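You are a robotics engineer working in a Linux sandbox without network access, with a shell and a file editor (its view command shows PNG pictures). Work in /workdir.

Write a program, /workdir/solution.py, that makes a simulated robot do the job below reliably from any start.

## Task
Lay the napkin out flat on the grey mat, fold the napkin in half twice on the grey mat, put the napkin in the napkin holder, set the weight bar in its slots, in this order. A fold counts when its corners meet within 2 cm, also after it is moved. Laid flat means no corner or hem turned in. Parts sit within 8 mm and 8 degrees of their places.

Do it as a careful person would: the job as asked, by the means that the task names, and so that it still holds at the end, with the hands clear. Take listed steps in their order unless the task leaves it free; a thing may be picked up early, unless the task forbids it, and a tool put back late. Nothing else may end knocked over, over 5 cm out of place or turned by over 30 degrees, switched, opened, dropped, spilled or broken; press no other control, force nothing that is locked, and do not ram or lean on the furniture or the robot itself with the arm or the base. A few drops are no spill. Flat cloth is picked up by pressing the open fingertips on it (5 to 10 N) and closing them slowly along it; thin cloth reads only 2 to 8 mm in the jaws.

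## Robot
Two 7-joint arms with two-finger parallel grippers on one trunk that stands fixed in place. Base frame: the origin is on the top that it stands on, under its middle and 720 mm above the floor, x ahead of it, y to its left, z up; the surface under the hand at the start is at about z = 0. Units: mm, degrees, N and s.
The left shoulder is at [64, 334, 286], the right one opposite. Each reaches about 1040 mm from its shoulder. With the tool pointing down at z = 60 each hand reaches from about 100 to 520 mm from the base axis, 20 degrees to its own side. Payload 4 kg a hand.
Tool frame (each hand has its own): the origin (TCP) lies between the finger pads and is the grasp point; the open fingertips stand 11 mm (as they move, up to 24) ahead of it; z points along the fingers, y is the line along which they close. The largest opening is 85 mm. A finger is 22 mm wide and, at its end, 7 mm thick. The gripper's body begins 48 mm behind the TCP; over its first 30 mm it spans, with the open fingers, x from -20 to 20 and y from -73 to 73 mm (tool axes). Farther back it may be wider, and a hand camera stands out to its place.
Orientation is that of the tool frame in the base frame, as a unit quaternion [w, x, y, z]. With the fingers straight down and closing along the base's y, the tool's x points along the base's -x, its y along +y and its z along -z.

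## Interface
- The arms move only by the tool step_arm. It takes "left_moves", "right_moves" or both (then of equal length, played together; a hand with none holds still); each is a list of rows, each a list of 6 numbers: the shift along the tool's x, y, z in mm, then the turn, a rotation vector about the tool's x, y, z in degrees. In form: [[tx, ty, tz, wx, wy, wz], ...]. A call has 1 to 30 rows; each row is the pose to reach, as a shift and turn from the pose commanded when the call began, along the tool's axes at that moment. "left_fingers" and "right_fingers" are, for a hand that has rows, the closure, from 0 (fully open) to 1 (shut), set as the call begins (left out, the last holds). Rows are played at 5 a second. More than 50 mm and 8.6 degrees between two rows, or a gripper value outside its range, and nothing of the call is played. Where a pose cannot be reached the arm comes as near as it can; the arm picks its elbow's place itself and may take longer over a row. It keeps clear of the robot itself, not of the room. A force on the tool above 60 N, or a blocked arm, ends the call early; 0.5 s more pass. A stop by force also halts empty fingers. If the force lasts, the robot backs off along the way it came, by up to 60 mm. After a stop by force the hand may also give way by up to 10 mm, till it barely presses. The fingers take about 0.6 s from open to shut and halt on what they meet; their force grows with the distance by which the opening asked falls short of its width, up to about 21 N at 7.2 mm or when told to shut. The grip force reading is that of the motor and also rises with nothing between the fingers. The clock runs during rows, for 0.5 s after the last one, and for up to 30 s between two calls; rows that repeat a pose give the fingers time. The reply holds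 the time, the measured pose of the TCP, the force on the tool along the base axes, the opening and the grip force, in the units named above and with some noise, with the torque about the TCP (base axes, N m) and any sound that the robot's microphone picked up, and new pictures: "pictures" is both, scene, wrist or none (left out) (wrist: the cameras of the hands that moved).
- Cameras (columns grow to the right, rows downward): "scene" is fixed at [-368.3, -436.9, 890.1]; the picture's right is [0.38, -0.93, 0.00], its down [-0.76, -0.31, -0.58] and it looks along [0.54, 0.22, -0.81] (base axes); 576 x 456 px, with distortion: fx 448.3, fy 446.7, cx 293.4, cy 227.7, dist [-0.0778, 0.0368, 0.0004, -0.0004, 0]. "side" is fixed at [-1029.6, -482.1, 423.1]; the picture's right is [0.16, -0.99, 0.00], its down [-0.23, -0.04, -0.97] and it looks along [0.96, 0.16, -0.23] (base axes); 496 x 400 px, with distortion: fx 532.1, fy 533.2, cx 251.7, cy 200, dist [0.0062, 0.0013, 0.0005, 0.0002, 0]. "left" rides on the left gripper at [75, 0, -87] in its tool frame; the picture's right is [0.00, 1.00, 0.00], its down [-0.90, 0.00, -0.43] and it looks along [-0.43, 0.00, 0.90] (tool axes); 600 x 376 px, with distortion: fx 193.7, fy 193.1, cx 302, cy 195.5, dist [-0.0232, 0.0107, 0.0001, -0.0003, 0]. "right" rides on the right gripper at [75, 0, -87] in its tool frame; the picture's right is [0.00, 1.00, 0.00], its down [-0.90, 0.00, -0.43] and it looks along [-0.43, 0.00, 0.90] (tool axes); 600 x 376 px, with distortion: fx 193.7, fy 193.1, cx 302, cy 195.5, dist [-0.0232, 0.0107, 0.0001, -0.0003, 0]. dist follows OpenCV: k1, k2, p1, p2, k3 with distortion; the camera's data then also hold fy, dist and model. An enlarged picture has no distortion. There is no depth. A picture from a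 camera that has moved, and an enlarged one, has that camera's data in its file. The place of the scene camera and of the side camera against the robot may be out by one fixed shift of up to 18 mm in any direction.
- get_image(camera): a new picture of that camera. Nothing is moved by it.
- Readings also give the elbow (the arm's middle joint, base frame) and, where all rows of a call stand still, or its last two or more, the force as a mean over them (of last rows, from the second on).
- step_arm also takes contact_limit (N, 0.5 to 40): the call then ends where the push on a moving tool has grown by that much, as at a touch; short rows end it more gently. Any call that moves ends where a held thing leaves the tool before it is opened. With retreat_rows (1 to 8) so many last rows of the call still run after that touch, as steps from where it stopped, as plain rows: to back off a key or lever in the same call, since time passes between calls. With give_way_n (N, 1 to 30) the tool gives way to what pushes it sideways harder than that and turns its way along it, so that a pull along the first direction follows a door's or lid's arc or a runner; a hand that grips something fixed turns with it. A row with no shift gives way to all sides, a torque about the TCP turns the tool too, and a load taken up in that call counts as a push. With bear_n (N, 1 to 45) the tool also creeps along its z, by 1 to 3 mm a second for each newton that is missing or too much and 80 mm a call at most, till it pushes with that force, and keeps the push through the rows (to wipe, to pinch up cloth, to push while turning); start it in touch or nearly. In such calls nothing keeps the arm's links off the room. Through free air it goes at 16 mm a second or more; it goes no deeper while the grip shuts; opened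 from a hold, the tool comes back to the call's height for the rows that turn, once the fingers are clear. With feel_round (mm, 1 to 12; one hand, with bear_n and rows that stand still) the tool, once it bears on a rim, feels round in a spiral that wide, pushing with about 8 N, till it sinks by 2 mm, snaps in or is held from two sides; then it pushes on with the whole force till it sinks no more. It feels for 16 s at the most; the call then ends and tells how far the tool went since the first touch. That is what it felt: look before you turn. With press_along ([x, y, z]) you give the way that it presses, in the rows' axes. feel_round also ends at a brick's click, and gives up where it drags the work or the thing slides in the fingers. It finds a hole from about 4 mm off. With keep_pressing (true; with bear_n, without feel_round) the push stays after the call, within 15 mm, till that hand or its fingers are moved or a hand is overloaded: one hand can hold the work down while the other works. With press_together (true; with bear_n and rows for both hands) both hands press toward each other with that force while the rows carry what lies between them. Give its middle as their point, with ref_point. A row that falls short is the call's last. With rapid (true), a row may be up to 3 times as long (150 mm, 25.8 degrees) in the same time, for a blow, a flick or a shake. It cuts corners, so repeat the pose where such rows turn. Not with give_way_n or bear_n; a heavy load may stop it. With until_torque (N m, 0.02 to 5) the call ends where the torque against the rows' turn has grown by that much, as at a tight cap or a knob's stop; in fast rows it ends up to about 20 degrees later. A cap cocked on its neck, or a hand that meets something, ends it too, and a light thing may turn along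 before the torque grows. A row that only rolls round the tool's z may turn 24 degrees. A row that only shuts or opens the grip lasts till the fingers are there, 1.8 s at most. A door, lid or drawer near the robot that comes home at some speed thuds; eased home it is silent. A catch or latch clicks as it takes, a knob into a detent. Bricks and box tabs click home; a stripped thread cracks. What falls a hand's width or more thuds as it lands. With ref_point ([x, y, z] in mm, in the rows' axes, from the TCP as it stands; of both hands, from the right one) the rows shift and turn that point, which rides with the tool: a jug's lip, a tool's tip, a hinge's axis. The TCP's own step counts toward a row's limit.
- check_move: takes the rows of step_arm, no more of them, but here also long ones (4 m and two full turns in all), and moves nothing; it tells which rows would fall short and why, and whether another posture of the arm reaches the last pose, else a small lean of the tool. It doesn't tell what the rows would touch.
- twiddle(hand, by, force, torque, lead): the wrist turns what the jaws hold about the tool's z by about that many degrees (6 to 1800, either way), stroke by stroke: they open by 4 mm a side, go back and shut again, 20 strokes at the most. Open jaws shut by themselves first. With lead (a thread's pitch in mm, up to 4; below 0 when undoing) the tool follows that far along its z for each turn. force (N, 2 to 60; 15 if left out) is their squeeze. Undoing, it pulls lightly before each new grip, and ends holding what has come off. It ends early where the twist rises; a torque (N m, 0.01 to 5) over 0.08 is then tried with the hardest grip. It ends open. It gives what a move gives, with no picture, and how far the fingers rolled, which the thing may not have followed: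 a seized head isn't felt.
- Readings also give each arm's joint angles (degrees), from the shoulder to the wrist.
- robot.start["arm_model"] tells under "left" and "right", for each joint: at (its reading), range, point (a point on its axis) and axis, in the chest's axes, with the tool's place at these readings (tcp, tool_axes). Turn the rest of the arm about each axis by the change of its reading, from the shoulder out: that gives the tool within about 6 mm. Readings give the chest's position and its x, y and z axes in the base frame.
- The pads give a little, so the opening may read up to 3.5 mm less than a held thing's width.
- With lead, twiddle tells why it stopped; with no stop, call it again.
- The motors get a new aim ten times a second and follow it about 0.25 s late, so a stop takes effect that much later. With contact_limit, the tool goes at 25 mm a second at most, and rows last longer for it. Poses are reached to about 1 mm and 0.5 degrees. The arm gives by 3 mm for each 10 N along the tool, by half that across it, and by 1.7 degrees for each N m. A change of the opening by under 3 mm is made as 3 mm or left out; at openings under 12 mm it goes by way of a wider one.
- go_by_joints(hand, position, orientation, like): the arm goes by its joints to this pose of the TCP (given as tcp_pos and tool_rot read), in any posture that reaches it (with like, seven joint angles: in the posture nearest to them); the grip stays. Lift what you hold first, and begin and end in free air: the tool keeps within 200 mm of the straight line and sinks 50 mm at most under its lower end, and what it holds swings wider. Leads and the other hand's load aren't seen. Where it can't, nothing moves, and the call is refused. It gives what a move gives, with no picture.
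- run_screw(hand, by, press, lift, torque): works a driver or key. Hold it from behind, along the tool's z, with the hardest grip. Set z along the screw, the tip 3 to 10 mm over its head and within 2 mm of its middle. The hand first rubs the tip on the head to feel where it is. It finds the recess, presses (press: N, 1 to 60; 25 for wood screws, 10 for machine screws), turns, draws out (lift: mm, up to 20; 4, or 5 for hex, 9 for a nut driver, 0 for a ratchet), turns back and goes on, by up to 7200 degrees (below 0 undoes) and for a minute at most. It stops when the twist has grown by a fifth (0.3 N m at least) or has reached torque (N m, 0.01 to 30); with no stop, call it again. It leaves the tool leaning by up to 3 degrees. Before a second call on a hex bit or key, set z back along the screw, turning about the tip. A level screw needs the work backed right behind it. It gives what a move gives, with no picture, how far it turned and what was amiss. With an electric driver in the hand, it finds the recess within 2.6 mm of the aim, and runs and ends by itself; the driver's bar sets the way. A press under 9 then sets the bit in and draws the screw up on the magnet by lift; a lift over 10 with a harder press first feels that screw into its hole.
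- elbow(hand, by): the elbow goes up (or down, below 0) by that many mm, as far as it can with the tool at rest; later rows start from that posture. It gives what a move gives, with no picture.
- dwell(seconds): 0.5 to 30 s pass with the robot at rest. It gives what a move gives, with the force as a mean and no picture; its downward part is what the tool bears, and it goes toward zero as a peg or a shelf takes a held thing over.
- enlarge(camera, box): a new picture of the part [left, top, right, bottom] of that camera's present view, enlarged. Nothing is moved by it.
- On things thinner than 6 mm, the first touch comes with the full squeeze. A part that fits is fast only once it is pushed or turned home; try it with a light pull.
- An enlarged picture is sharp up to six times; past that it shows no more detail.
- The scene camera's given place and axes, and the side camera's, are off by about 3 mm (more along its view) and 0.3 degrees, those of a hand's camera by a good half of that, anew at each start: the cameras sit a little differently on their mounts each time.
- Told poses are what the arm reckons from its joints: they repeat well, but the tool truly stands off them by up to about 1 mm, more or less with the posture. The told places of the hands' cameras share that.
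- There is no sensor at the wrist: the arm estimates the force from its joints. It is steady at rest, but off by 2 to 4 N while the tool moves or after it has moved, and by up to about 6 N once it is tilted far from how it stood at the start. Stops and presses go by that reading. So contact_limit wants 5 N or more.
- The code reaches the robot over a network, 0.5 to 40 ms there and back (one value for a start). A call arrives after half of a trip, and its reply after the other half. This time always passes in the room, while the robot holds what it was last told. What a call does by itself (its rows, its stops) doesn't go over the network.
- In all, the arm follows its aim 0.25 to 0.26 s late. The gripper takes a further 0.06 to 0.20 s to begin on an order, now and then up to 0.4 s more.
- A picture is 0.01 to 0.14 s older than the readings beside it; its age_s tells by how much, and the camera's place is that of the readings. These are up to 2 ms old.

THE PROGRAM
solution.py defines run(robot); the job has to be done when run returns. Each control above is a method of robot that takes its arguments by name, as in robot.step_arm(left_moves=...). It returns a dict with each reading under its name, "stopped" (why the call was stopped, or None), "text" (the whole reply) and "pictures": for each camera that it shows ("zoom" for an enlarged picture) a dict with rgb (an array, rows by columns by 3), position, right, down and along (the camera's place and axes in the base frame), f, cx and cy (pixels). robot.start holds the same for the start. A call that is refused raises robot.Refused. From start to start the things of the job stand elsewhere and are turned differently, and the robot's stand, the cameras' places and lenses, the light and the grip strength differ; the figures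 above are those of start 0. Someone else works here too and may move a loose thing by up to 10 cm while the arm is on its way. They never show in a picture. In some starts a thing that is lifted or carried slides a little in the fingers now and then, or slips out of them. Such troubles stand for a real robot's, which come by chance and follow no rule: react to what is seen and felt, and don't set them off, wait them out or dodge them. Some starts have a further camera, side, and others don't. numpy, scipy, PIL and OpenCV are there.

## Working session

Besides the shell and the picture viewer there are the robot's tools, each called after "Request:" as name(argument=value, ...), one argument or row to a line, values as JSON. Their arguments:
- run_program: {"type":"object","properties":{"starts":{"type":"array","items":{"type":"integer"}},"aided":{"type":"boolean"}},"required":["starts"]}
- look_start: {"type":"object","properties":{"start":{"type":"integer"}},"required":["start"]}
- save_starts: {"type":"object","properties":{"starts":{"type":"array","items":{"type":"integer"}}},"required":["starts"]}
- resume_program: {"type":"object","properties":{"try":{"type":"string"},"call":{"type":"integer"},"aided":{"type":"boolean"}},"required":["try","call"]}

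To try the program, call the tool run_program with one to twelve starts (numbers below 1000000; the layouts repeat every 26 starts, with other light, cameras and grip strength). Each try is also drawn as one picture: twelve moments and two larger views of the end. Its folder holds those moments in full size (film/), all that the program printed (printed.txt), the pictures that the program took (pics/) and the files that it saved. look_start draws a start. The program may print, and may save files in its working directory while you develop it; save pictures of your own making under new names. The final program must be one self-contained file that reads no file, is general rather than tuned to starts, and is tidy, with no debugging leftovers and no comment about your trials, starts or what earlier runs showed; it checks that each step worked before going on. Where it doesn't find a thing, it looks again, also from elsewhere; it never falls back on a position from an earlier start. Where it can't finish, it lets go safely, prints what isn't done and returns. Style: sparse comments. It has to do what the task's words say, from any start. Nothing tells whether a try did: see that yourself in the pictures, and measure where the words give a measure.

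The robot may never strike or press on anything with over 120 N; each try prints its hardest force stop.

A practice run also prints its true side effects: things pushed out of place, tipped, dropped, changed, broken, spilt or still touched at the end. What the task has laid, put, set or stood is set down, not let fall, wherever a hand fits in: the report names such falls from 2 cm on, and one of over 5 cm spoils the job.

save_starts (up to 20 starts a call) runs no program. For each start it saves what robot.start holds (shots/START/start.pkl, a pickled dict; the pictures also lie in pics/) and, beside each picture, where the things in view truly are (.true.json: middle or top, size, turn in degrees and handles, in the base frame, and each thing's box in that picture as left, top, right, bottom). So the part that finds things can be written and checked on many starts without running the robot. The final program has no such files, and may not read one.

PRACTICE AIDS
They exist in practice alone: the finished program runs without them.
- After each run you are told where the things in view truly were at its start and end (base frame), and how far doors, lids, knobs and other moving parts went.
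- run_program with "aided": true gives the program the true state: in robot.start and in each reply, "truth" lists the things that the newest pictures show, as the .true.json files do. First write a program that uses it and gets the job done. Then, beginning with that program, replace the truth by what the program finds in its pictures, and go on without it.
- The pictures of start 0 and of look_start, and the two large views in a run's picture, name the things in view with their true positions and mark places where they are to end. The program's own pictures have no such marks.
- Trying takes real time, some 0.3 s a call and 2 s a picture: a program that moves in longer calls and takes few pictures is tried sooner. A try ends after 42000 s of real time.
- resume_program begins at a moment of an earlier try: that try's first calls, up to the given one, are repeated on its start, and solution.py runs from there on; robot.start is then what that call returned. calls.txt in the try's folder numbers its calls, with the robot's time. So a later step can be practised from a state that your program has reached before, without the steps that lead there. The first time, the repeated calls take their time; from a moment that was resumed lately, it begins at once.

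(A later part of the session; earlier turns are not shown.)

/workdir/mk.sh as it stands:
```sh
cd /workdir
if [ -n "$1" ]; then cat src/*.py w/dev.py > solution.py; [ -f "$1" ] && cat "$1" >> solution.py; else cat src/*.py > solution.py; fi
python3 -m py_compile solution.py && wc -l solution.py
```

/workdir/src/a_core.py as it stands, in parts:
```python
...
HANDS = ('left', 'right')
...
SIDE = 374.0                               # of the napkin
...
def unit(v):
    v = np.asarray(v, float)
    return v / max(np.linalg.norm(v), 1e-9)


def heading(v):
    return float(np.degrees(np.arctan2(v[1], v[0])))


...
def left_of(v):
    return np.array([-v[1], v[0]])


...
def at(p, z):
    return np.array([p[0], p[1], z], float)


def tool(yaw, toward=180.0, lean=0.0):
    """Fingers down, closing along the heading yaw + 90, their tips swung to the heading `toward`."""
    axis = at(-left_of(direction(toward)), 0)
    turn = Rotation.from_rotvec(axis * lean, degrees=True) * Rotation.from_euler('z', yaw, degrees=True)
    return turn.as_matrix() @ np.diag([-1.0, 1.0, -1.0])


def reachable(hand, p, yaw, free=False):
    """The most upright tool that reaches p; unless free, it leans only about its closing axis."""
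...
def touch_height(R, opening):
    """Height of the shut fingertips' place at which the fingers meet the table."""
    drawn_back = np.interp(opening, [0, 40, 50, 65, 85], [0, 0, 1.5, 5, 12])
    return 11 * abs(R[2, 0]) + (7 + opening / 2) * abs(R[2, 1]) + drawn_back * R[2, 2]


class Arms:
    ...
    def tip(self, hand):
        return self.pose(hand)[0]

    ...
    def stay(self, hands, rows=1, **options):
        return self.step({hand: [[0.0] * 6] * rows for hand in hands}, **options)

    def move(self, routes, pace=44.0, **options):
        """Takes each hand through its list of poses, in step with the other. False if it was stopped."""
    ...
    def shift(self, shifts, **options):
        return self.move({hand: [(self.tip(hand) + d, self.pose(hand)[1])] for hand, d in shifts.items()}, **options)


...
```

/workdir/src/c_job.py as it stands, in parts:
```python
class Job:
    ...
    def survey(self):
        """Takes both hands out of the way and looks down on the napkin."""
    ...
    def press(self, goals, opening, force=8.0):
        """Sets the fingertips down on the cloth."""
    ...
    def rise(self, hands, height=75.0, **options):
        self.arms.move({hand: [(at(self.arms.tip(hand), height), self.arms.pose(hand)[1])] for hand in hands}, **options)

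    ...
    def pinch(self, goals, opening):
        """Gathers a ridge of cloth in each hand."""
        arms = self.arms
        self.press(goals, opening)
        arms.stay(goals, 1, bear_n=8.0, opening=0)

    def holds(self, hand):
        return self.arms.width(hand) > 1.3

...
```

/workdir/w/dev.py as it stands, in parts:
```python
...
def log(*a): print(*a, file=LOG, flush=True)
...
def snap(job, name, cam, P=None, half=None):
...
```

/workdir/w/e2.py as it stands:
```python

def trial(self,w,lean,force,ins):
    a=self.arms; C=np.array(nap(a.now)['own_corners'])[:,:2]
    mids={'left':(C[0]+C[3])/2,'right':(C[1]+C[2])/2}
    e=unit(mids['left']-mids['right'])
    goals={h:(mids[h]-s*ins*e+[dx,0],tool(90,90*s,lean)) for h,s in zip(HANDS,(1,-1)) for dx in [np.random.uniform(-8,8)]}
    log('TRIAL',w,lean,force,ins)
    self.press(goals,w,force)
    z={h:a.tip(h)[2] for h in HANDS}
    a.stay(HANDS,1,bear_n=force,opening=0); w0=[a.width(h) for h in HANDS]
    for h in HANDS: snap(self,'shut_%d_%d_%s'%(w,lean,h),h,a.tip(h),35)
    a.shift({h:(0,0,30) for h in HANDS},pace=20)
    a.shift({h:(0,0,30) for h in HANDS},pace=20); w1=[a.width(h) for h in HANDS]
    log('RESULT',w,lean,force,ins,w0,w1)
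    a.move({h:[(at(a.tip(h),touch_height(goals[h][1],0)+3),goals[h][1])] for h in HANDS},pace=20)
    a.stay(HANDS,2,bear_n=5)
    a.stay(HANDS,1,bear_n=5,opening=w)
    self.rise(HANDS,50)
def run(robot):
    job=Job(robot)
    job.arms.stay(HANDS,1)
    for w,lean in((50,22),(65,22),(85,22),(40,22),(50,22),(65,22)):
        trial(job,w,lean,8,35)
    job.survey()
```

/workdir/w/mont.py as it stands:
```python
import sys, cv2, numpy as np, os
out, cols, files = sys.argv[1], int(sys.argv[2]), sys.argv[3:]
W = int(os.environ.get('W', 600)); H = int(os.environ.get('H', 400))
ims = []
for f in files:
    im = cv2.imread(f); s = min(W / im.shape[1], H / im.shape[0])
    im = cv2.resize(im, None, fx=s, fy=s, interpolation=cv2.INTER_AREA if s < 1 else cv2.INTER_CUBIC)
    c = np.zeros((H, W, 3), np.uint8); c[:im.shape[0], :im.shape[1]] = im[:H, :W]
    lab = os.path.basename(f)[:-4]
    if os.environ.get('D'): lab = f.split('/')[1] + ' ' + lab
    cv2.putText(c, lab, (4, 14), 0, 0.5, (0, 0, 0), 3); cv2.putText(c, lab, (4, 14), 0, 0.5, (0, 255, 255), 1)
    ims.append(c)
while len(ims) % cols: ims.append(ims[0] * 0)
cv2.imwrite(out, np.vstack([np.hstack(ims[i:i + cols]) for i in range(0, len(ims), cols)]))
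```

View /workdir/w/m0.png

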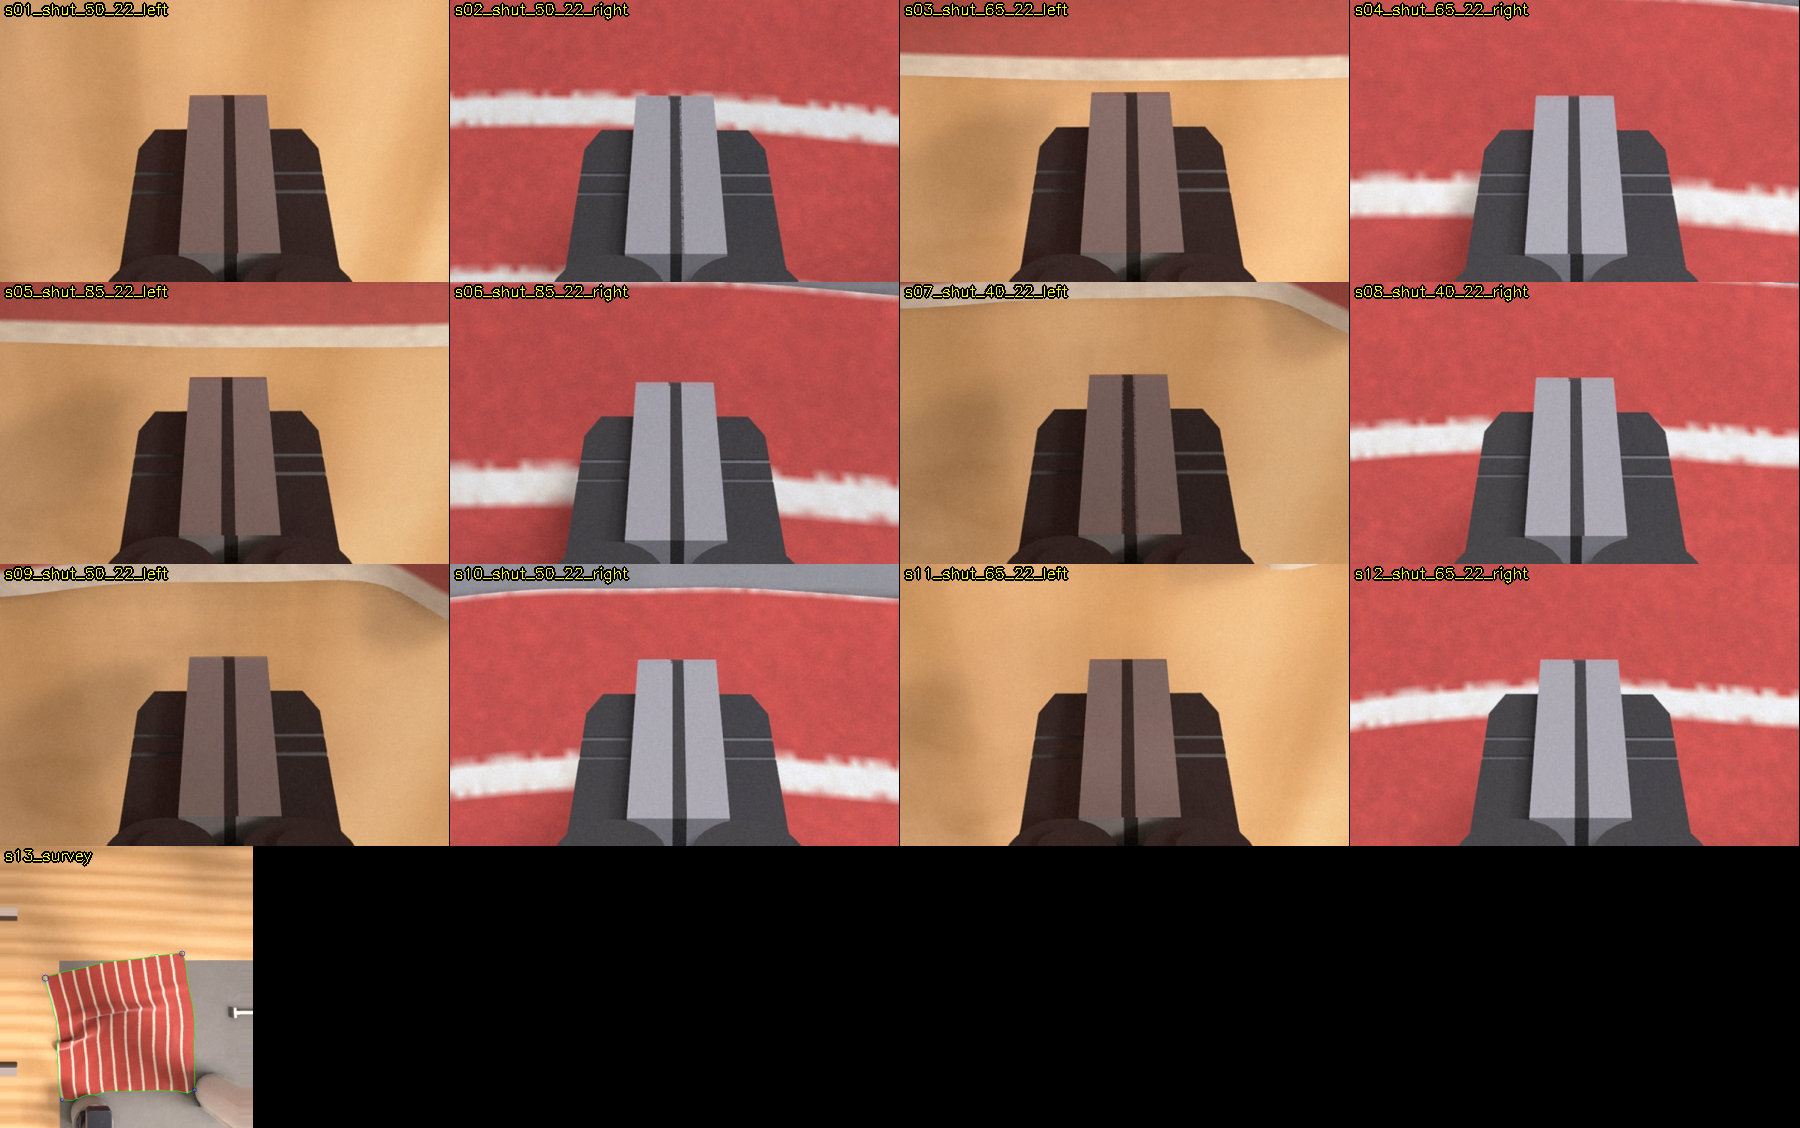

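```bash
cd /workdir
sed -i "s/tool(90,90\*s,lean))/tool(90,270,lean*(s<0)))/" w/e2.py && sh mk.sh w/e2.py
```

```text
445 solution.py
```

Request:
resume_program(
  try="runs/017_start12",
  call=33,
  aided=true,
)

```text
start 12: the program ran to its end; ended at 154 s after 92 calls; force stops 0; side effects: none; picture: runs/019_start12/film.png
truly, at the start (base frame, mm): napkin middle [193.0, -150.0, 11.0], its own corners [[129.0, 37.0, 1.0], [25.0, -216.0, 1.0], [153.0, -303.0, 2.0], [294.0, -48.0, 3.0]], 53% lying open; grey mat top [182.0, -180.0, 0.0], turned -90.0 degrees; napkin holder top [100.0, -580.0, 4.0], turned -90.0 degrees; weight bar middle [278.0, -510.0, 17.0], turned 93.0 degrees; napkin holder middle [100.0, -580.0, 21.0], turned -90.0 degrees
truly, at the end (base frame, mm): napkin middle [215.0, -86.0, 11.0], its own corners [[143.0, 105.0, 1.0], [199.0, -260.0, 2.0], [270.0, -272.0, 1.0], [224.0, 93.0, 1.0]], 27% lying open; grey mat top [182.0, -180.0, 0.0], turned -90.0 degrees; napkin holder top [100.0, -580.0, 4.0], turned -90.0 degrees; weight bar middle [278.0, -510.0, 17.0], turned 93.0 degrees; napkin holder middle [100.0, -580.0, 21.0], turned -90.0 degrees
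```

```bash
cd /workdir; d=$(ls -d runs/* | tail -1); echo $d; grep -v '^press\|^trial:[2-9]' $d/log.txt | cut -c1-170; W=450 H=282 python3 w/mont.py w/m0.png 4 $d/s*.png
```

```text
runs/019_start12
run:1            t60.5 r3 l[330,130,388] F[-2,1,-1] w85.2 r[423,-558,267] F[-1,0,0] w84.8 | [[48,83,1],[54,-284,1],[423,-286,1],[426,91,2]] 0.99 8.0
TRIAL 50 22 8 35
trial:1          t72.3 r66 l[239,51,1] F[0,0,8] w3.6 r[232,-250,5] F[-1,0,7] w2.0 | [[82,88,1],[80,-285,1],[406,-286,1],[403,92,2]] 0.87 18.0
RESULT 50 22 8 35 [3.6, 2.0] [2.0, 2.0]
trial:1          t78.1 r112 l[239,53,4] F[-1,0,2] w50.4 r[232,-252,4] F[0,-1,1] w50.4 | [[94,91,1],[75,-273,1],[388,-289,1],[399,88,2]] 0.82 28.0
rise:2           t79.0 r117 l[238,52,50] F[0,-1,1] w50.4 r[232,-251,51] F[0,0,0] w50.4 | [[91,95,1],[74,-272,1],[388,-289,1],[400,88,2]] 0.83 60.0
TRIAL 65 22 8 35
trial:1          t86.6 r161 l[239,56,3] F[0,2,9] w6.0 r[228,-245,5] F[-2,-1,8] w4.0 | [[117,111,1],[102,-265,1],[351,-285,1],[369,94,2]] 0.68 30.0
RESULT 65 22 8 35 [6.0, 4.0] [1.2, 4.0]
trial:1          t92.0 r209 l[237,57,0] F[-1,0,2] w65.6 r[227,-245,6] F[-2,0,2] w65.6 | [[121,95,1],[116,-267,1],[353,-281,1],[380,89,2]] 0.66 30.0
rise:2           t93.1 r213 l[238,57,50] F[0,3,1] w65.6 r[227,-245,50] F[-1,-2,-1] w65.6 | [[121,95,1],[113,-267,1],[353,-281,1],[380,89,2]] 0.66 30.0
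TRIAL 85 22 8 35
trial:1          t102.2 r273 l[243,57,2] F[-1,2,8] w3.6 r[239,-236,5] F[-2,0,8] w5.6 | [[173,111,1],[143,-263,1],[310,-285,1],[355,89,2]] 0.5 37.0
RESULT 85 22 8 35 [3.6, 5.6] [3.6, 5.6]
trial:1          t107.6 r324 l[243,58,1] F[1,2,2] w85.2 r[240,-236,5] F[2,1,0] w85.2 | [[180,107,1],[141,-250,1],[299,-277,1],[333,82,2]] 0.39 35.0
rise:2           t108.5 r328 l[244,58,50] F[0,1,0] w85.2 r[239,-237,50] F[0,-1,0] w85.2 | [[180,107,1],[141,-250,1],[299,-277,1],[333,82,2]] 0.39 35.0
TRIAL 40 22 8 35
trial:1          t114.0 r357 l[258,59,2] F[1,1,7] w4.4 r[226,-230,5] F[1,0,7] w3.6 | [[185,108,1],[155,-257,1],[274,-286,1],[322,83,3]] 0.37 47.0
RESULT 40 22 8 35 [4.4, 3.6] [4.4, 3.6]
trial:1          t119.2 r411 l[256,60,2] F[1,0,1] w40.4 r[226,-231,6] F[0,1,0] w40.4 | [[148,94,1],[154,-260,1],[285,-282,1],[299,93,2]] 0.38 42.0
rise:2           t120.1 r414 l[256,60,51] F[0,0,0] w40.4 r[226,-231,51] F[-2,-1,-1] w40.8 | [[148,94,1],[154,-260,1],[285,-282,1],[299,93,1]] 0.38 42.0
TRIAL 50 22 8 35
trial:1          t130.4 r482 l[225,58,4] F[1,3,7] w4.0 r[226,-237,6] F[-1,1,9] w6.0 | [[172,101,2],[164,-259,2],[266,-283,1],[286,87,2]] 0.32 49.0
RESULT 50 22 8 35 [4.0, 6.0] [4.0, 5.6]
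trial:1          t135.5 r531 l[224,59,7] F[0,1,3] w50.4 r[225,-238,5] F[1,0,1] w49.6 | [[159,106,1],[162,-261,1],[293,-272,1],[253,93,1]] 0.31 39.0
rise:2           t136.4 r535 l[224,59,50] F[0,1,2] w50.4 r[225,-237,51] F[0,1,1] w49.6 | [[159,106,1],[162,-260,1],[293,-272,1],[253,93,1]] 0.32 37.0
TRIAL 65 22 8 35
trial:1          t144.2 r578 l[207,63,7] F[3,1,11] w7.2 r[228,-230,6] F[-1,0,9] w8.0 | [[149,105,8],[182,-257,5],[263,-277,1],[229,91,1]] 0.27 41.0
RESULT 65 22 8 35 [7.2, 8.0] [3.6, 7.6]
trial:1          t150.4 r630 l[205,65,11] F[-1,1,1] w64.8 r[229,-232,4] F[-1,-2,1] w65.6 | [[143,105,1],[199,-260,2],[270,-272,1],[224,93,1]] 0.27 43.0
rise:2           t151.3 r631 l[205,65,50] F[0,2,1] w64.8 r[229,-232,51] F[-1,-1,-1] w65.6 | [[143,105,1],[199,-260,2],[270,-272,1],[224,93,1]] 0.27 43.0
survey:12        t154.3 r634 l[330,131,388] F[-1,1,1] w85.2 r[421,-561,267] F[-2,0,-1] w85.2 | [[143,105,1],[199,-260,2],[270,-272,1],[224,93,1]] 0.27 43.0
   SEEN area 0.249 corners [[142, 98], [180, -239], [269, -268], [248, 79]] len [340.0, 93.0, 347.0, 108.0] square [[137, 110], [180, -241], [267, -272], [251, 83]]
```

View /workdir/w/m0.png

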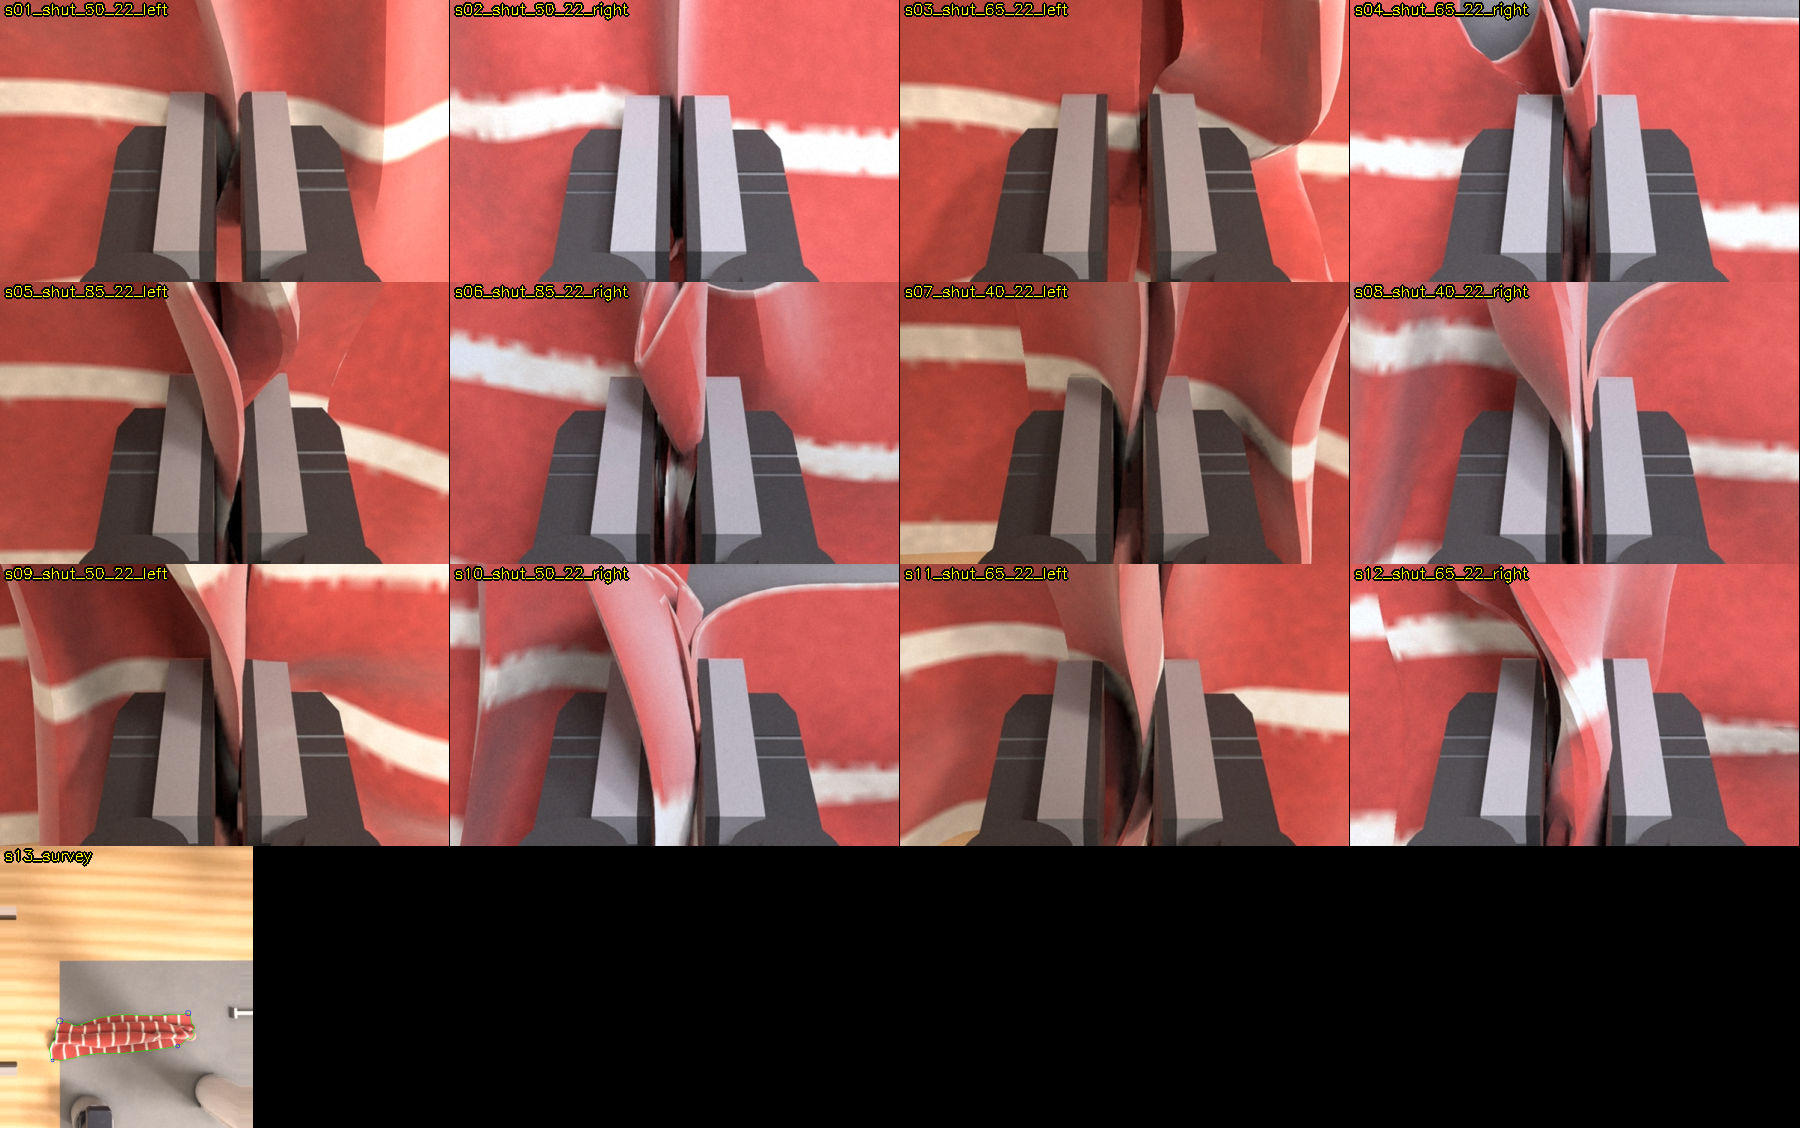

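```bash
cd /workdir
cat > w/e1.py <<'EOF'

def fold1(self):
    c=self.cloth; a=self.arms; q=c.square
    mids={'left':(q[0]+q[3])/2,'right':(q[1]+q[2])/2}
    e=unit(mids['left']-mids['right']); ins=32; w=50
    goals={}
    for hand,s in zip(HANDS,(1,-1)):
        p=mids[hand]-s*ins*e; goals[hand]=(p,reachable(hand,p,heading(e)))
    self.press(goals,w)
    up=tool(heading(e)); dx=312-a.tip('right')[0]
    a.move({h:[(a.tip(h)+[dx,0,touch_height(up,w)-touch_height(R,w)]+at(R[:2,0]*np.sign(-R[2,0])*0,0),up)] for h,(p,R) in goals.items()},pace=15)
    snap(self,'slid','scene',(300,-90,0),300)
    a.stay(HANDS,2,bear_n=8)
    a.stay(HANDS,1,bear_n=8,opening=0)
    snap(self,'shut','scene',(300,-90,0),300)
    y={h:a.tip(h)[1] for h in HANDS}; x0=a.tip('left')[0]
    K=lambda *ks:{h:[((x,y[h],z),reachable(h,(x,y[h]),90)) for x,z in ks] for h in HANDS}
    a.shift({h:(0,0,40) for h in HANDS},pace=20)
    if not all(self.holds(h) for h in HANDS): return
    a.move(K((x0+50,130),(x0+130,195),(540,195)),pace=30)
    snap(self,'hang','scene',(500,-90,100),300)
    a.move(K((500,163),(430,148)),pace=25)
    snap(self,'lay','scene',(450,-90,50),300)
    a.move(K((315,70),(232,18)),pace=25)
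    snap(self,'laid','scene',(300,-90,0),300)
    a.stay(HANDS,1,opening=50)
    snap(self,'open','scene',(300,-90,0),300)
    self.rise(HANDS)
def run(robot):
    job=Job(robot)
    job.survey(); fold1(job); job.survey()
    snap(job,'end','scene',(300,-90,0),300)
EOF
sh mk.sh w/e1.py
cat > show.sh <<'EOF'
# usage: show.sh [cols] : log + montage of the last run
cd /workdir; d=$(ls -d runs/* | tail -1); echo $d; grep -v "${G:-^press}" $d/log.txt | cut -c1-${C:-175}; W=${W:-500} H=${H:-400} python3 w/mont.py w/m0.png ${1:-3} $d/s[0-9]*.png
EOF
```

```text
453 solution.py
```

Request:
resume_program(
  try="runs/017_start12",
  call=33,
  aided=true,
)

```text
start 12: the program ran to its end; ended at 89 s after 25 calls; force stops 0; side effects: none; picture: runs/020_start12/film.png
truly, at the start (base frame, mm): napkin middle [193.0, -150.0, 11.0], its own corners [[129.0, 37.0, 1.0], [25.0, -216.0, 1.0], [153.0, -303.0, 2.0], [294.0, -48.0, 3.0]], 53% lying open; grey mat top [182.0, -180.0, 0.0], turned -90.0 degrees; napkin holder top [100.0, -580.0, 4.0], turned -90.0 degrees; weight bar middle [278.0, -510.0, 17.0], turned 93.0 degrees; napkin holder middle [100.0, -580.0, 21.0], turned -90.0 degrees
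truly, at the end (base frame, mm): napkin middle [297.0, -105.0, 2.0], its own corners [[385.0, 85.0, 1.0], [375.0, -289.0, 1.0], [373.0, -301.0, 1.0], [398.0, 76.0, 2.0]], 52% lying open; grey mat top [182.0, -180.0, 0.0], turned -90.0 degrees; napkin holder top [100.0, -580.0, 4.0], turned -90.0 degrees; weight bar middle [278.0, -510.0, 17.0], turned 93.0 degrees; napkin holder middle [100.0, -580.0, 21.0], turned -90.0 degrees
```

```bash
cd /workdir; G=xxx sh show.sh
```

```text
runs/020_start12
survey:1         t60.5 r2 l[330,131,387] F[-2,1,0] w85.2 r[421,-560,268] F[0,0,0] w84.8 | [[48,83,1],[54,-284,1],[423,-286,1],[426,91,2]] 0.99 8.0
   SEEN area 0.982 corners [[50, 80], [56, -284], [419, -282], [420, 91]] len [365.0, 363.0, 374.0, 371.0] square [[44, 84], [46, -285], [421, -286], [423, 92]]
press:12         t63.7 r12 l[233,55,75] F[0,2,2] w50.0 r[232,-253,75] F[0,-1,1] w50.0 | [[48,83,1],[54,-284,1],[423,-286,1],[426,91,2]] 0.99 8.0
press:4          t65.0 r15 l[234,56,1] F[0,3,1] w50.0 r[233,-254,6] F[-1,0,1] w50.0 | [[48,83,1],[54,-284,1],[423,-286,1],[426,91,2]] 0.99 8.0
press:2          t66.0 r18 l[233,57,-2] F[0,4,2] w50.0 r[233,-256,3] F[-1,-1,1] w50.0 | [[48,83,1],[54,-284,1],[423,-286,1],[426,91,2]] 0.99 8.0
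press:2          t66.9 r20 l[234,56,-2] F[0,4,6] w50.4 r[233,-256,2] F[0,1,8] w50.4 | [[49,83,1],[54,-284,1],[423,-286,1],[426,91,2]] 0.99 8.0
fold1:6          t68.6 r27 l[312,56,-2] F[-2,1,7] w50.4 r[310,-257,-2] F[-5,3,10] w50.8 | [[127,86,1],[129,-283,1],[431,-287,1],[456,77,2]] 0.83 21.0
fold1:2          t69.5 r31 l[312,56,-2] F[-2,2,9] w50.8 r[311,-257,-2] F[-4,1,7] w50.4 | [[127,86,1],[130,-284,1],[431,-287,1],[456,77,2]] 0.82 21.0
fold1:1          t75.0 r61 l[314,56,1] F[1,2,8] w3.6 r[312,-256,2] F[-2,2,8] w2.4 | [[148,87,1],[159,-288,1],[437,-293,1],[454,77,2]] 0.77 22.0
fold1:2          t76.5 r70 l[312,57,38] F[0,0,1] w2.0 r[312,-257,39] F[-1,2,0] w2.4 | [[154,79,1],[169,-290,1],[438,-295,1],[454,77,2]] 0.75 52.0
fold1:12         t79.4 r85 l[540,57,195] F[0,1,0] w2.0 r[541,-256,195] F[0,1,0] w2.4 | [[553,81,25],[551,-284,41],[571,-302,52],[564,71,21]] 0.12 208.0
fold1:6          t81.1 r96 l[430,56,148] F[2,1,1] w2.0 r[429,-255,148] F[0,1,-2] w2.4 | [[466,82,1],[446,-288,1],[460,-302,5],[478,74,1]] 0.17 162.0
fold1:10         t83.7 r110 l[232,55,19] F[1,0,1] w2.0 r[233,-257,18] F[0,-2,1] w2.4 | [[385,85,1],[376,-290,1],[375,-303,1],[398,76,2]] 0.48 39.0
fold1:1          t85.0 r116 l[232,56,19] F[2,0,2] w50.4 r[233,-257,18] F[0,-2,1] w50.0 | [[385,85,1],[375,-289,1],[373,-301,1],[398,76,2]] 0.52 19.0
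rise:2           t86.0 r117 l[232,55,75] F[0,-1,1] w50.4 r[232,-257,75] F[-1,0,0] w50.0 | [[385,85,1],[375,-289,1],[373,-301,1],[398,76,2]] 0.52 19.0
survey:12        t88.9 r119 l[330,132,387] F[-1,0,1] w85.2 r[421,-560,270] F[0,0,-1] w85.2 | [[385,85,1],[375,-289,1],[373,-301,1],[398,76,2]] 0.52 19.0
   SEEN area 0.502 corners [[209, 79], [204, -281], [374, -292], [396, 72]] len [360.0, 170.0, 364.0, 188.0] square [[211, 88], [203, -281], [373, -300], [397, 77]]
```

View /workdir/w/m0.png

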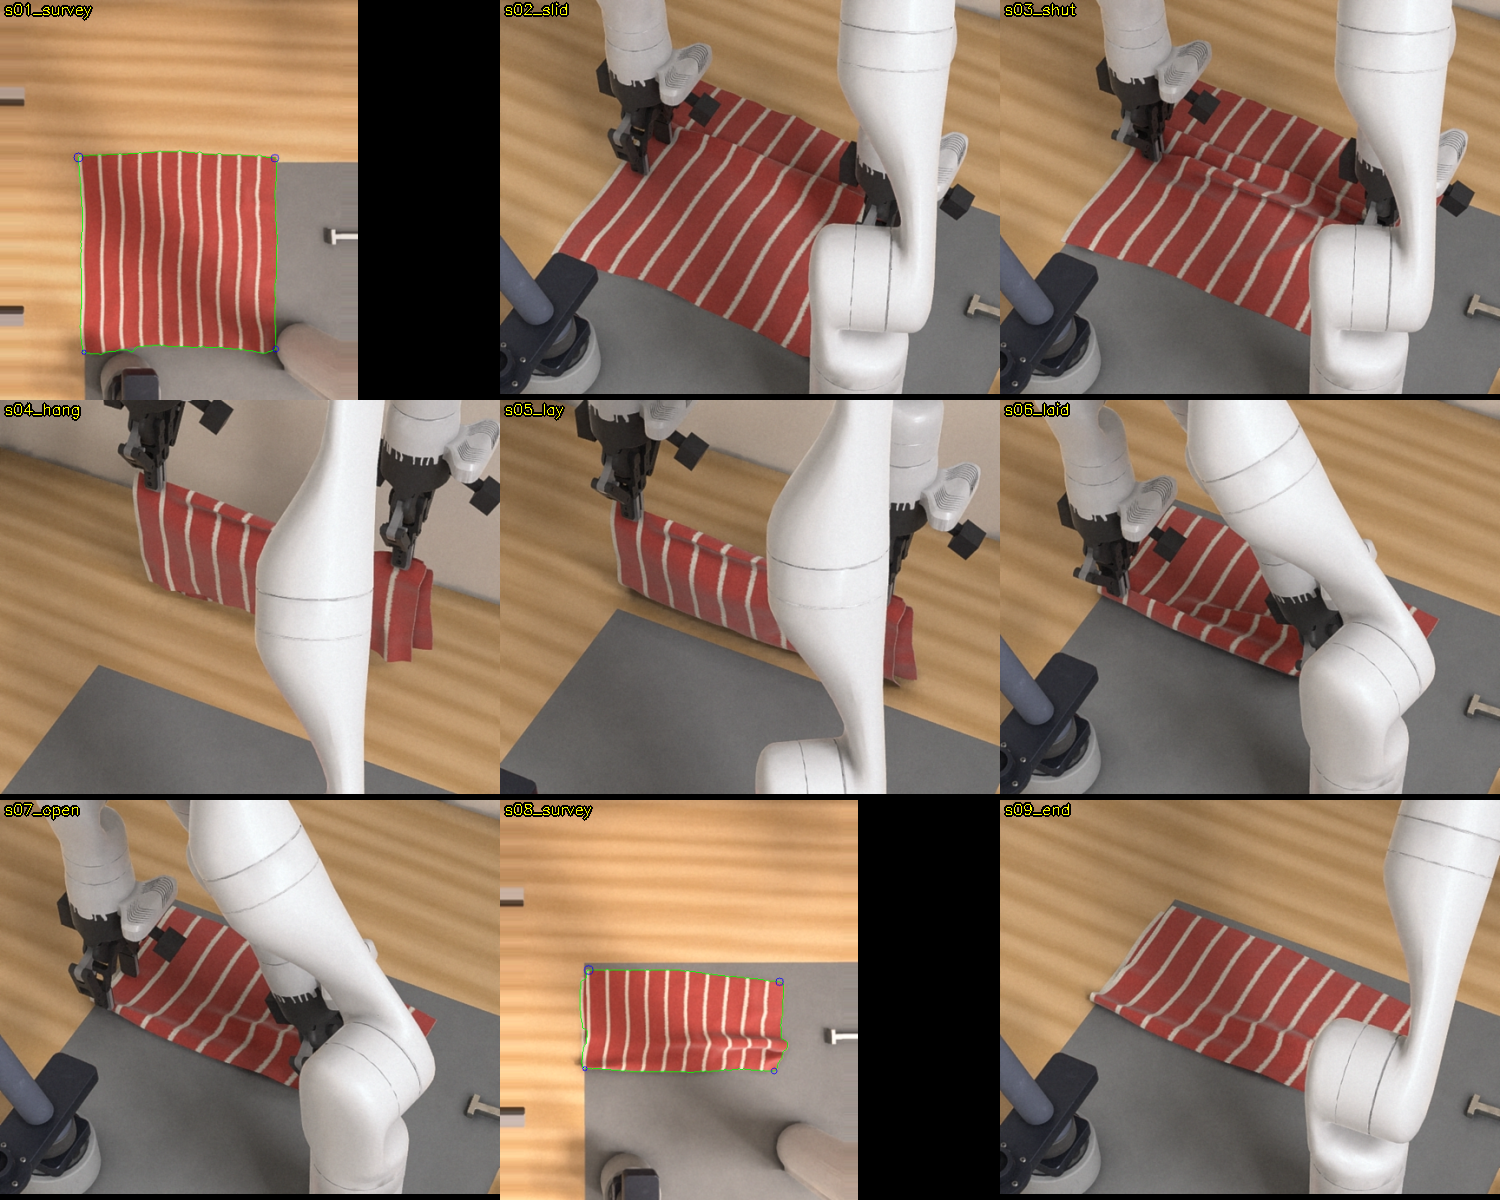

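```bash
cd /workdir
cat > w/e1.py <<'EOF'

def pull_out(self):
    c=self.cloth; a=self.arms; goals={}; ends={}
    for hand,k,s in(('left',3,1),('right',2,-1)):
        hem=c.hem(k,2); p=c.square[k]+30*hem-22*s*left_of(hem)
        goals[hand]=(p,tool(0)); ends[hand]=(500-22,-91+s*(SIDE/2+1-30))
    self.press(goals,0)
    a.move({h:[(at(p,a.tip(h)[2]),tool(0))] for h,p in ends.items()},pace=15)
    self.rise(HANDS)
def fold1(self):
    c=self.cloth; a=self.arms; q=c.square
    mids={'left':(q[0]+q[3])/2,'right':(q[1]+q[2])/2}
    e=unit(mids['left']-mids['right']); ins=32; w=50
    goals={}
    for hand,s in zip(HANDS,(1,-1)):
        p=mids[hand]-s*ins*e; goals[hand]=(p,tool(heading(e)))
    self.pinch(goals,w)
    snap(self,'shut','scene',(300,-90,0),300)
    y={h:a.tip(h)[1] for h in HANDS}; x0=a.tip('left')[0]
    K=lambda *ks:{h:[((x,y[h],z),reachable(h,(x,y[h]),90)) for x,z in ks] for h in HANDS}
    a.shift({h:(0,0,40) for h in HANDS},pace=20)
    if not all(self.holds(h) for h in HANDS): return
    a.move(K((x0+50,130),(x0+130,195),(540,195)),pace=30)
    snap(self,'hang','scene',(500,-90,100),300)
    a.move(K((500,163),(430,148),(315,70),(240,18)),pace=25)
    a.stay(HANDS,1,opening=50)
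    self.rise(HANDS)
    return True
def fold2(self,w=50):
    c=self.cloth; a=self.arms; q=c.square; h='right'
    e=unit(q[0]+q[3]-q[1]-q[2]); p=q.mean(0)
    self.pinch({h:(p,tool(heading(e)-90))},w)
    snap(self,'shut','scene',(300,-90,0),250)
    a.shift({h:(0,0,40)},pace=20)
    if not self.holds(h): return
    x=p[0]; K=lambda *ks:{h:[((x,y,z),reachable(h,(x,y),0)) for y,z in ks]}
    a.move(K((p[1],120)),pace=30)
    snap(self,'up','scene',(x,p[1],60),250); snap(self,'up','left')
    a.move(K((p[1],195),(110,195)),pace=30)
    snap(self,'hang','scene',(x,110,100),250)
    a.move(K((70,163),(0,148)),pace=25)
    snap(self,'lay','scene',(x,0,70),250)
    a.move(K((-115,70),(-190,18)),pace=25)
    a.stay([h],1,opening=50)
    self.rise([h])
def run(robot):
    job=Job(robot)
    job.survey(); pull_out(job); job.survey()
    if fold1(job):
        job.survey(); fold2(job); job.survey()
    snap(job,'end','scene',(300,-90,0),200)
EOF
sh mk.sh w/e1.py
```

```text
472 solution.py
```

Request:
resume_program(
  try="runs/017_start12",
  call=33,
  aided=true,
)

```text
start 12: the program ran to its end; ended at 126 s after 44 calls; force stops 0; side effects: none; picture: runs/021_start12/film.png
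truly, at the start (base frame, mm): napkin middle [193.0, -150.0, 11.0], its own corners [[129.0, 37.0, 1.0], [25.0, -216.0, 1.0], [153.0, -303.0, 2.0], [294.0, -48.0, 3.0]], 53% lying open; grey mat top [182.0, -180.0, 0.0], turned -90.0 degrees; napkin holder top [100.0, -580.0, 4.0], turned -90.0 degrees; weight bar middle [278.0, -510.0, 17.0], turned 93.0 degrees; napkin holder middle [100.0, -580.0, 21.0], turned -90.0 degrees
truly, at the end (base frame, mm): napkin middle [319.0, -113.0, 7.0], its own corners [[405.0, -22.0, 1.0], [383.0, -20.0, 1.0], [401.0, -32.0, 1.0], [409.0, -9.0, 2.0]], 27% lying open; grey mat top [182.0, -180.0, 0.0], turned -90.0 degrees; napkin holder top [100.0, -580.0, 4.0], turned -90.0 degrees; weight bar middle [278.0, -510.0, 17.0], turned 93.0 degrees; napkin holder middle [100.0, -580.0, 21.0], turned -90.0 degrees
```

```bash
cd /workdir; W=450 H=380 sh show.sh 4
```

```text
runs/021_start12
survey:1         t60.5 r2 l[330,131,387] F[-2,1,0] w85.2 r[421,-560,268] F[0,0,0] w84.8 | [[48,83,1],[54,-284,1],[423,-286,1],[426,91,2]] 0.99 8.0
   SEEN area 0.982 corners [[50, 80], [56, -284], [419, -282], [420, 91]] len [365.0, 363.0, 374.0, 371.0] square [[44, 84], [46, -285], [421, -286], [423, 92]]
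pull_out:6       t68.3 r24 l[478,67,1] F[-2,1,8] w0.0 r[478,-249,1] F[-4,0,8] w0.0 | [[120,90,1],[125,-278,1],[498,-282,1],[498,98,2]] 0.99 8.0
rise:2           t69.9 r27 l[478,68,70] F[0,1,1] w0.0 r[477,-249,72] F[2,0,0] w0.0 | [[120,90,1],[125,-278,1],[497,-281,1],[498,98,2]] 0.99 8.0
survey:12        t72.9 r29 l[329,131,388] F[0,1,2] w85.2 r[421,-560,268] F[0,-1,0] w85.2 | [[120,90,1],[125,-278,1],[497,-281,1],[498,98,2]] 0.99 8.0
   SEEN area 0.986 corners [[119, 88], [124, -280], [491, -280], [491, 96]] len [368.0, 368.0, 375.0, 372.0] square [[117, 90], [114, -278], [493, -281], [494, 97]]
pinch:1          t85.3 r60 l[307,61,1] F[2,1,8] w2.4 r[302,-247,1] F[-1,-1,9] w2.4 | [[141,92,1],[150,-282,1],[480,-281,1],[476,99,2]] 0.89 17.0
fold1:2          t87.0 r70 l[305,62,37] F[1,2,1] w2.0 r[303,-247,38] F[-1,2,-1] w2.0 | [[144,87,1],[161,-283,1],[479,-277,1],[464,103,1]] 0.85 52.0
fold1:12         t89.9 r85 l[539,60,196] F[1,1,2] w2.0 r[540,-248,195] F[-1,-1,0] w2.0 | [[549,90,25],[543,-278,40],[564,-277,10],[558,94,27]] 0.12 210.0
fold1:16         t93.8 r104 l[241,61,16] F[0,2,1] w2.0 r[241,-247,16] F[1,-1,-2] w2.0 | [[396,94,1],[391,-283,1],[425,-277,1],[407,103,2]] 0.52 41.0
fold1:1          t95.1 r108 l[241,61,16] F[0,3,1] w50.8 r[241,-247,16] F[0,-2,-1] w49.6 | [[396,94,1],[391,-283,1],[426,-276,1],[408,103,2]] 0.54 17.0
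rise:2           t96.0 r109 l[242,61,75] F[2,1,2] w50.8 r[241,-247,75] F[2,-1,0] w49.6 | [[396,94,1],[391,-283,1],[426,-276,1],[408,103,2]] 0.54 17.0
survey:12        t98.9 r111 l[332,130,388] F[0,2,-1] w85.2 r[422,-560,268] F[2,-1,0] w85.2 | [[396,94,1],[391,-283,1],[426,-276,1],[408,103,2]] 0.54 17.0
   SEEN area 0.533 corners [[221, 85], [227, -292], [424, -269], [404, 102]] len [377.0, 198.0, 371.0, 184.0] square [[221, 92], [226, -289], [424, -275], [406, 103]]
pinch:1          t111.4 r152 l[332,130,388] F[0,2,0] w85.2 r[320,-92,2] F[2,0,8] w3.6 | [[398,79,1],[391,-266,1],[425,-259,1],[410,88,2]] 0.5 34.0
fold2:2          t113.0 r163 l[332,130,388] F[0,2,0] w85.2 r[318,-92,38] F[2,-1,-1] w3.6 | [[399,69,1],[392,-255,1],[426,-247,1],[411,78,2]] 0.47 55.0
fold2:3          t114.2 r169 l[332,130,388] F[0,2,0] w85.2 r[319,-92,120] F[1,1,0] w3.6 | [[404,3,1],[394,-183,1],[427,-172,1],[417,11,1]] 0.29 135.0
fold2:10         t116.3 r182 l[332,130,388] F[0,2,0] w85.2 r[319,39,195] F[0,0,1] w3.6 | [[391,50,19],[373,54,15],[383,25,13],[399,62,13]] 0.1 209.0
    TEXT right hand out of reach, approached as far as the arm can: row 8 (row 8: the arm would meet the other arm; short by 13.0 mm and 0.0 degrees)
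fold2:5          t117.1 r187 l[332,130,388] F[0,2,0] w85.2 r[319,39,195] F[0,0,1] w3.6 | [[387,39,19],[371,44,15],[380,16,13],[396,50,11]] 0.09 210.0
    TEXT right hand out of reach, approached as far as the arm can: row 1 (row 1: the arm would meet the other arm; short by 22.0 mm and 0.0 degrees)
fold2:12         t120.2 r207 l[332,130,388] F[0,2,0] w85.2 r[319,-190,18] F[-2,0,-1] w3.6 | [[405,-22,1],[383,-20,1],[400,-32,1],[409,-9,1]] 0.26 36.0
fold2:1          t121.7 r213 l[332,130,388] F[0,2,0] w85.2 r[320,-190,18] F[-1,-1,-2] w50.4 | [[405,-22,1],[383,-20,1],[401,-32,1],[409,-9,2]] 0.27 25.0
rise:2           t122.6 r213 l[332,130,387] F[0,2,0] w85.2 r[319,-191,75] F[0,1,-1] w50.4 | [[405,-22,1],[383,-20,1],[401,-32,1],[409,-9,2]] 0.27 25.0
survey:10        t125.9 r216 l[330,131,388] F[0,2,0] w85.2 r[421,-558,270] F[-1,-1,0] w85.2 | [[405,-22,1],[383,-20,1],[401,-32,1],[409,-9,2]] 0.27 25.0
   SEEN area 0.271 corners [[226, -23], [222, -208], [425, -202], [404, -10]] len [185.0, 203.0, 193.0, 179.0] square [[221, -20], [219, -207], [429, -206], [408, -7]]
```

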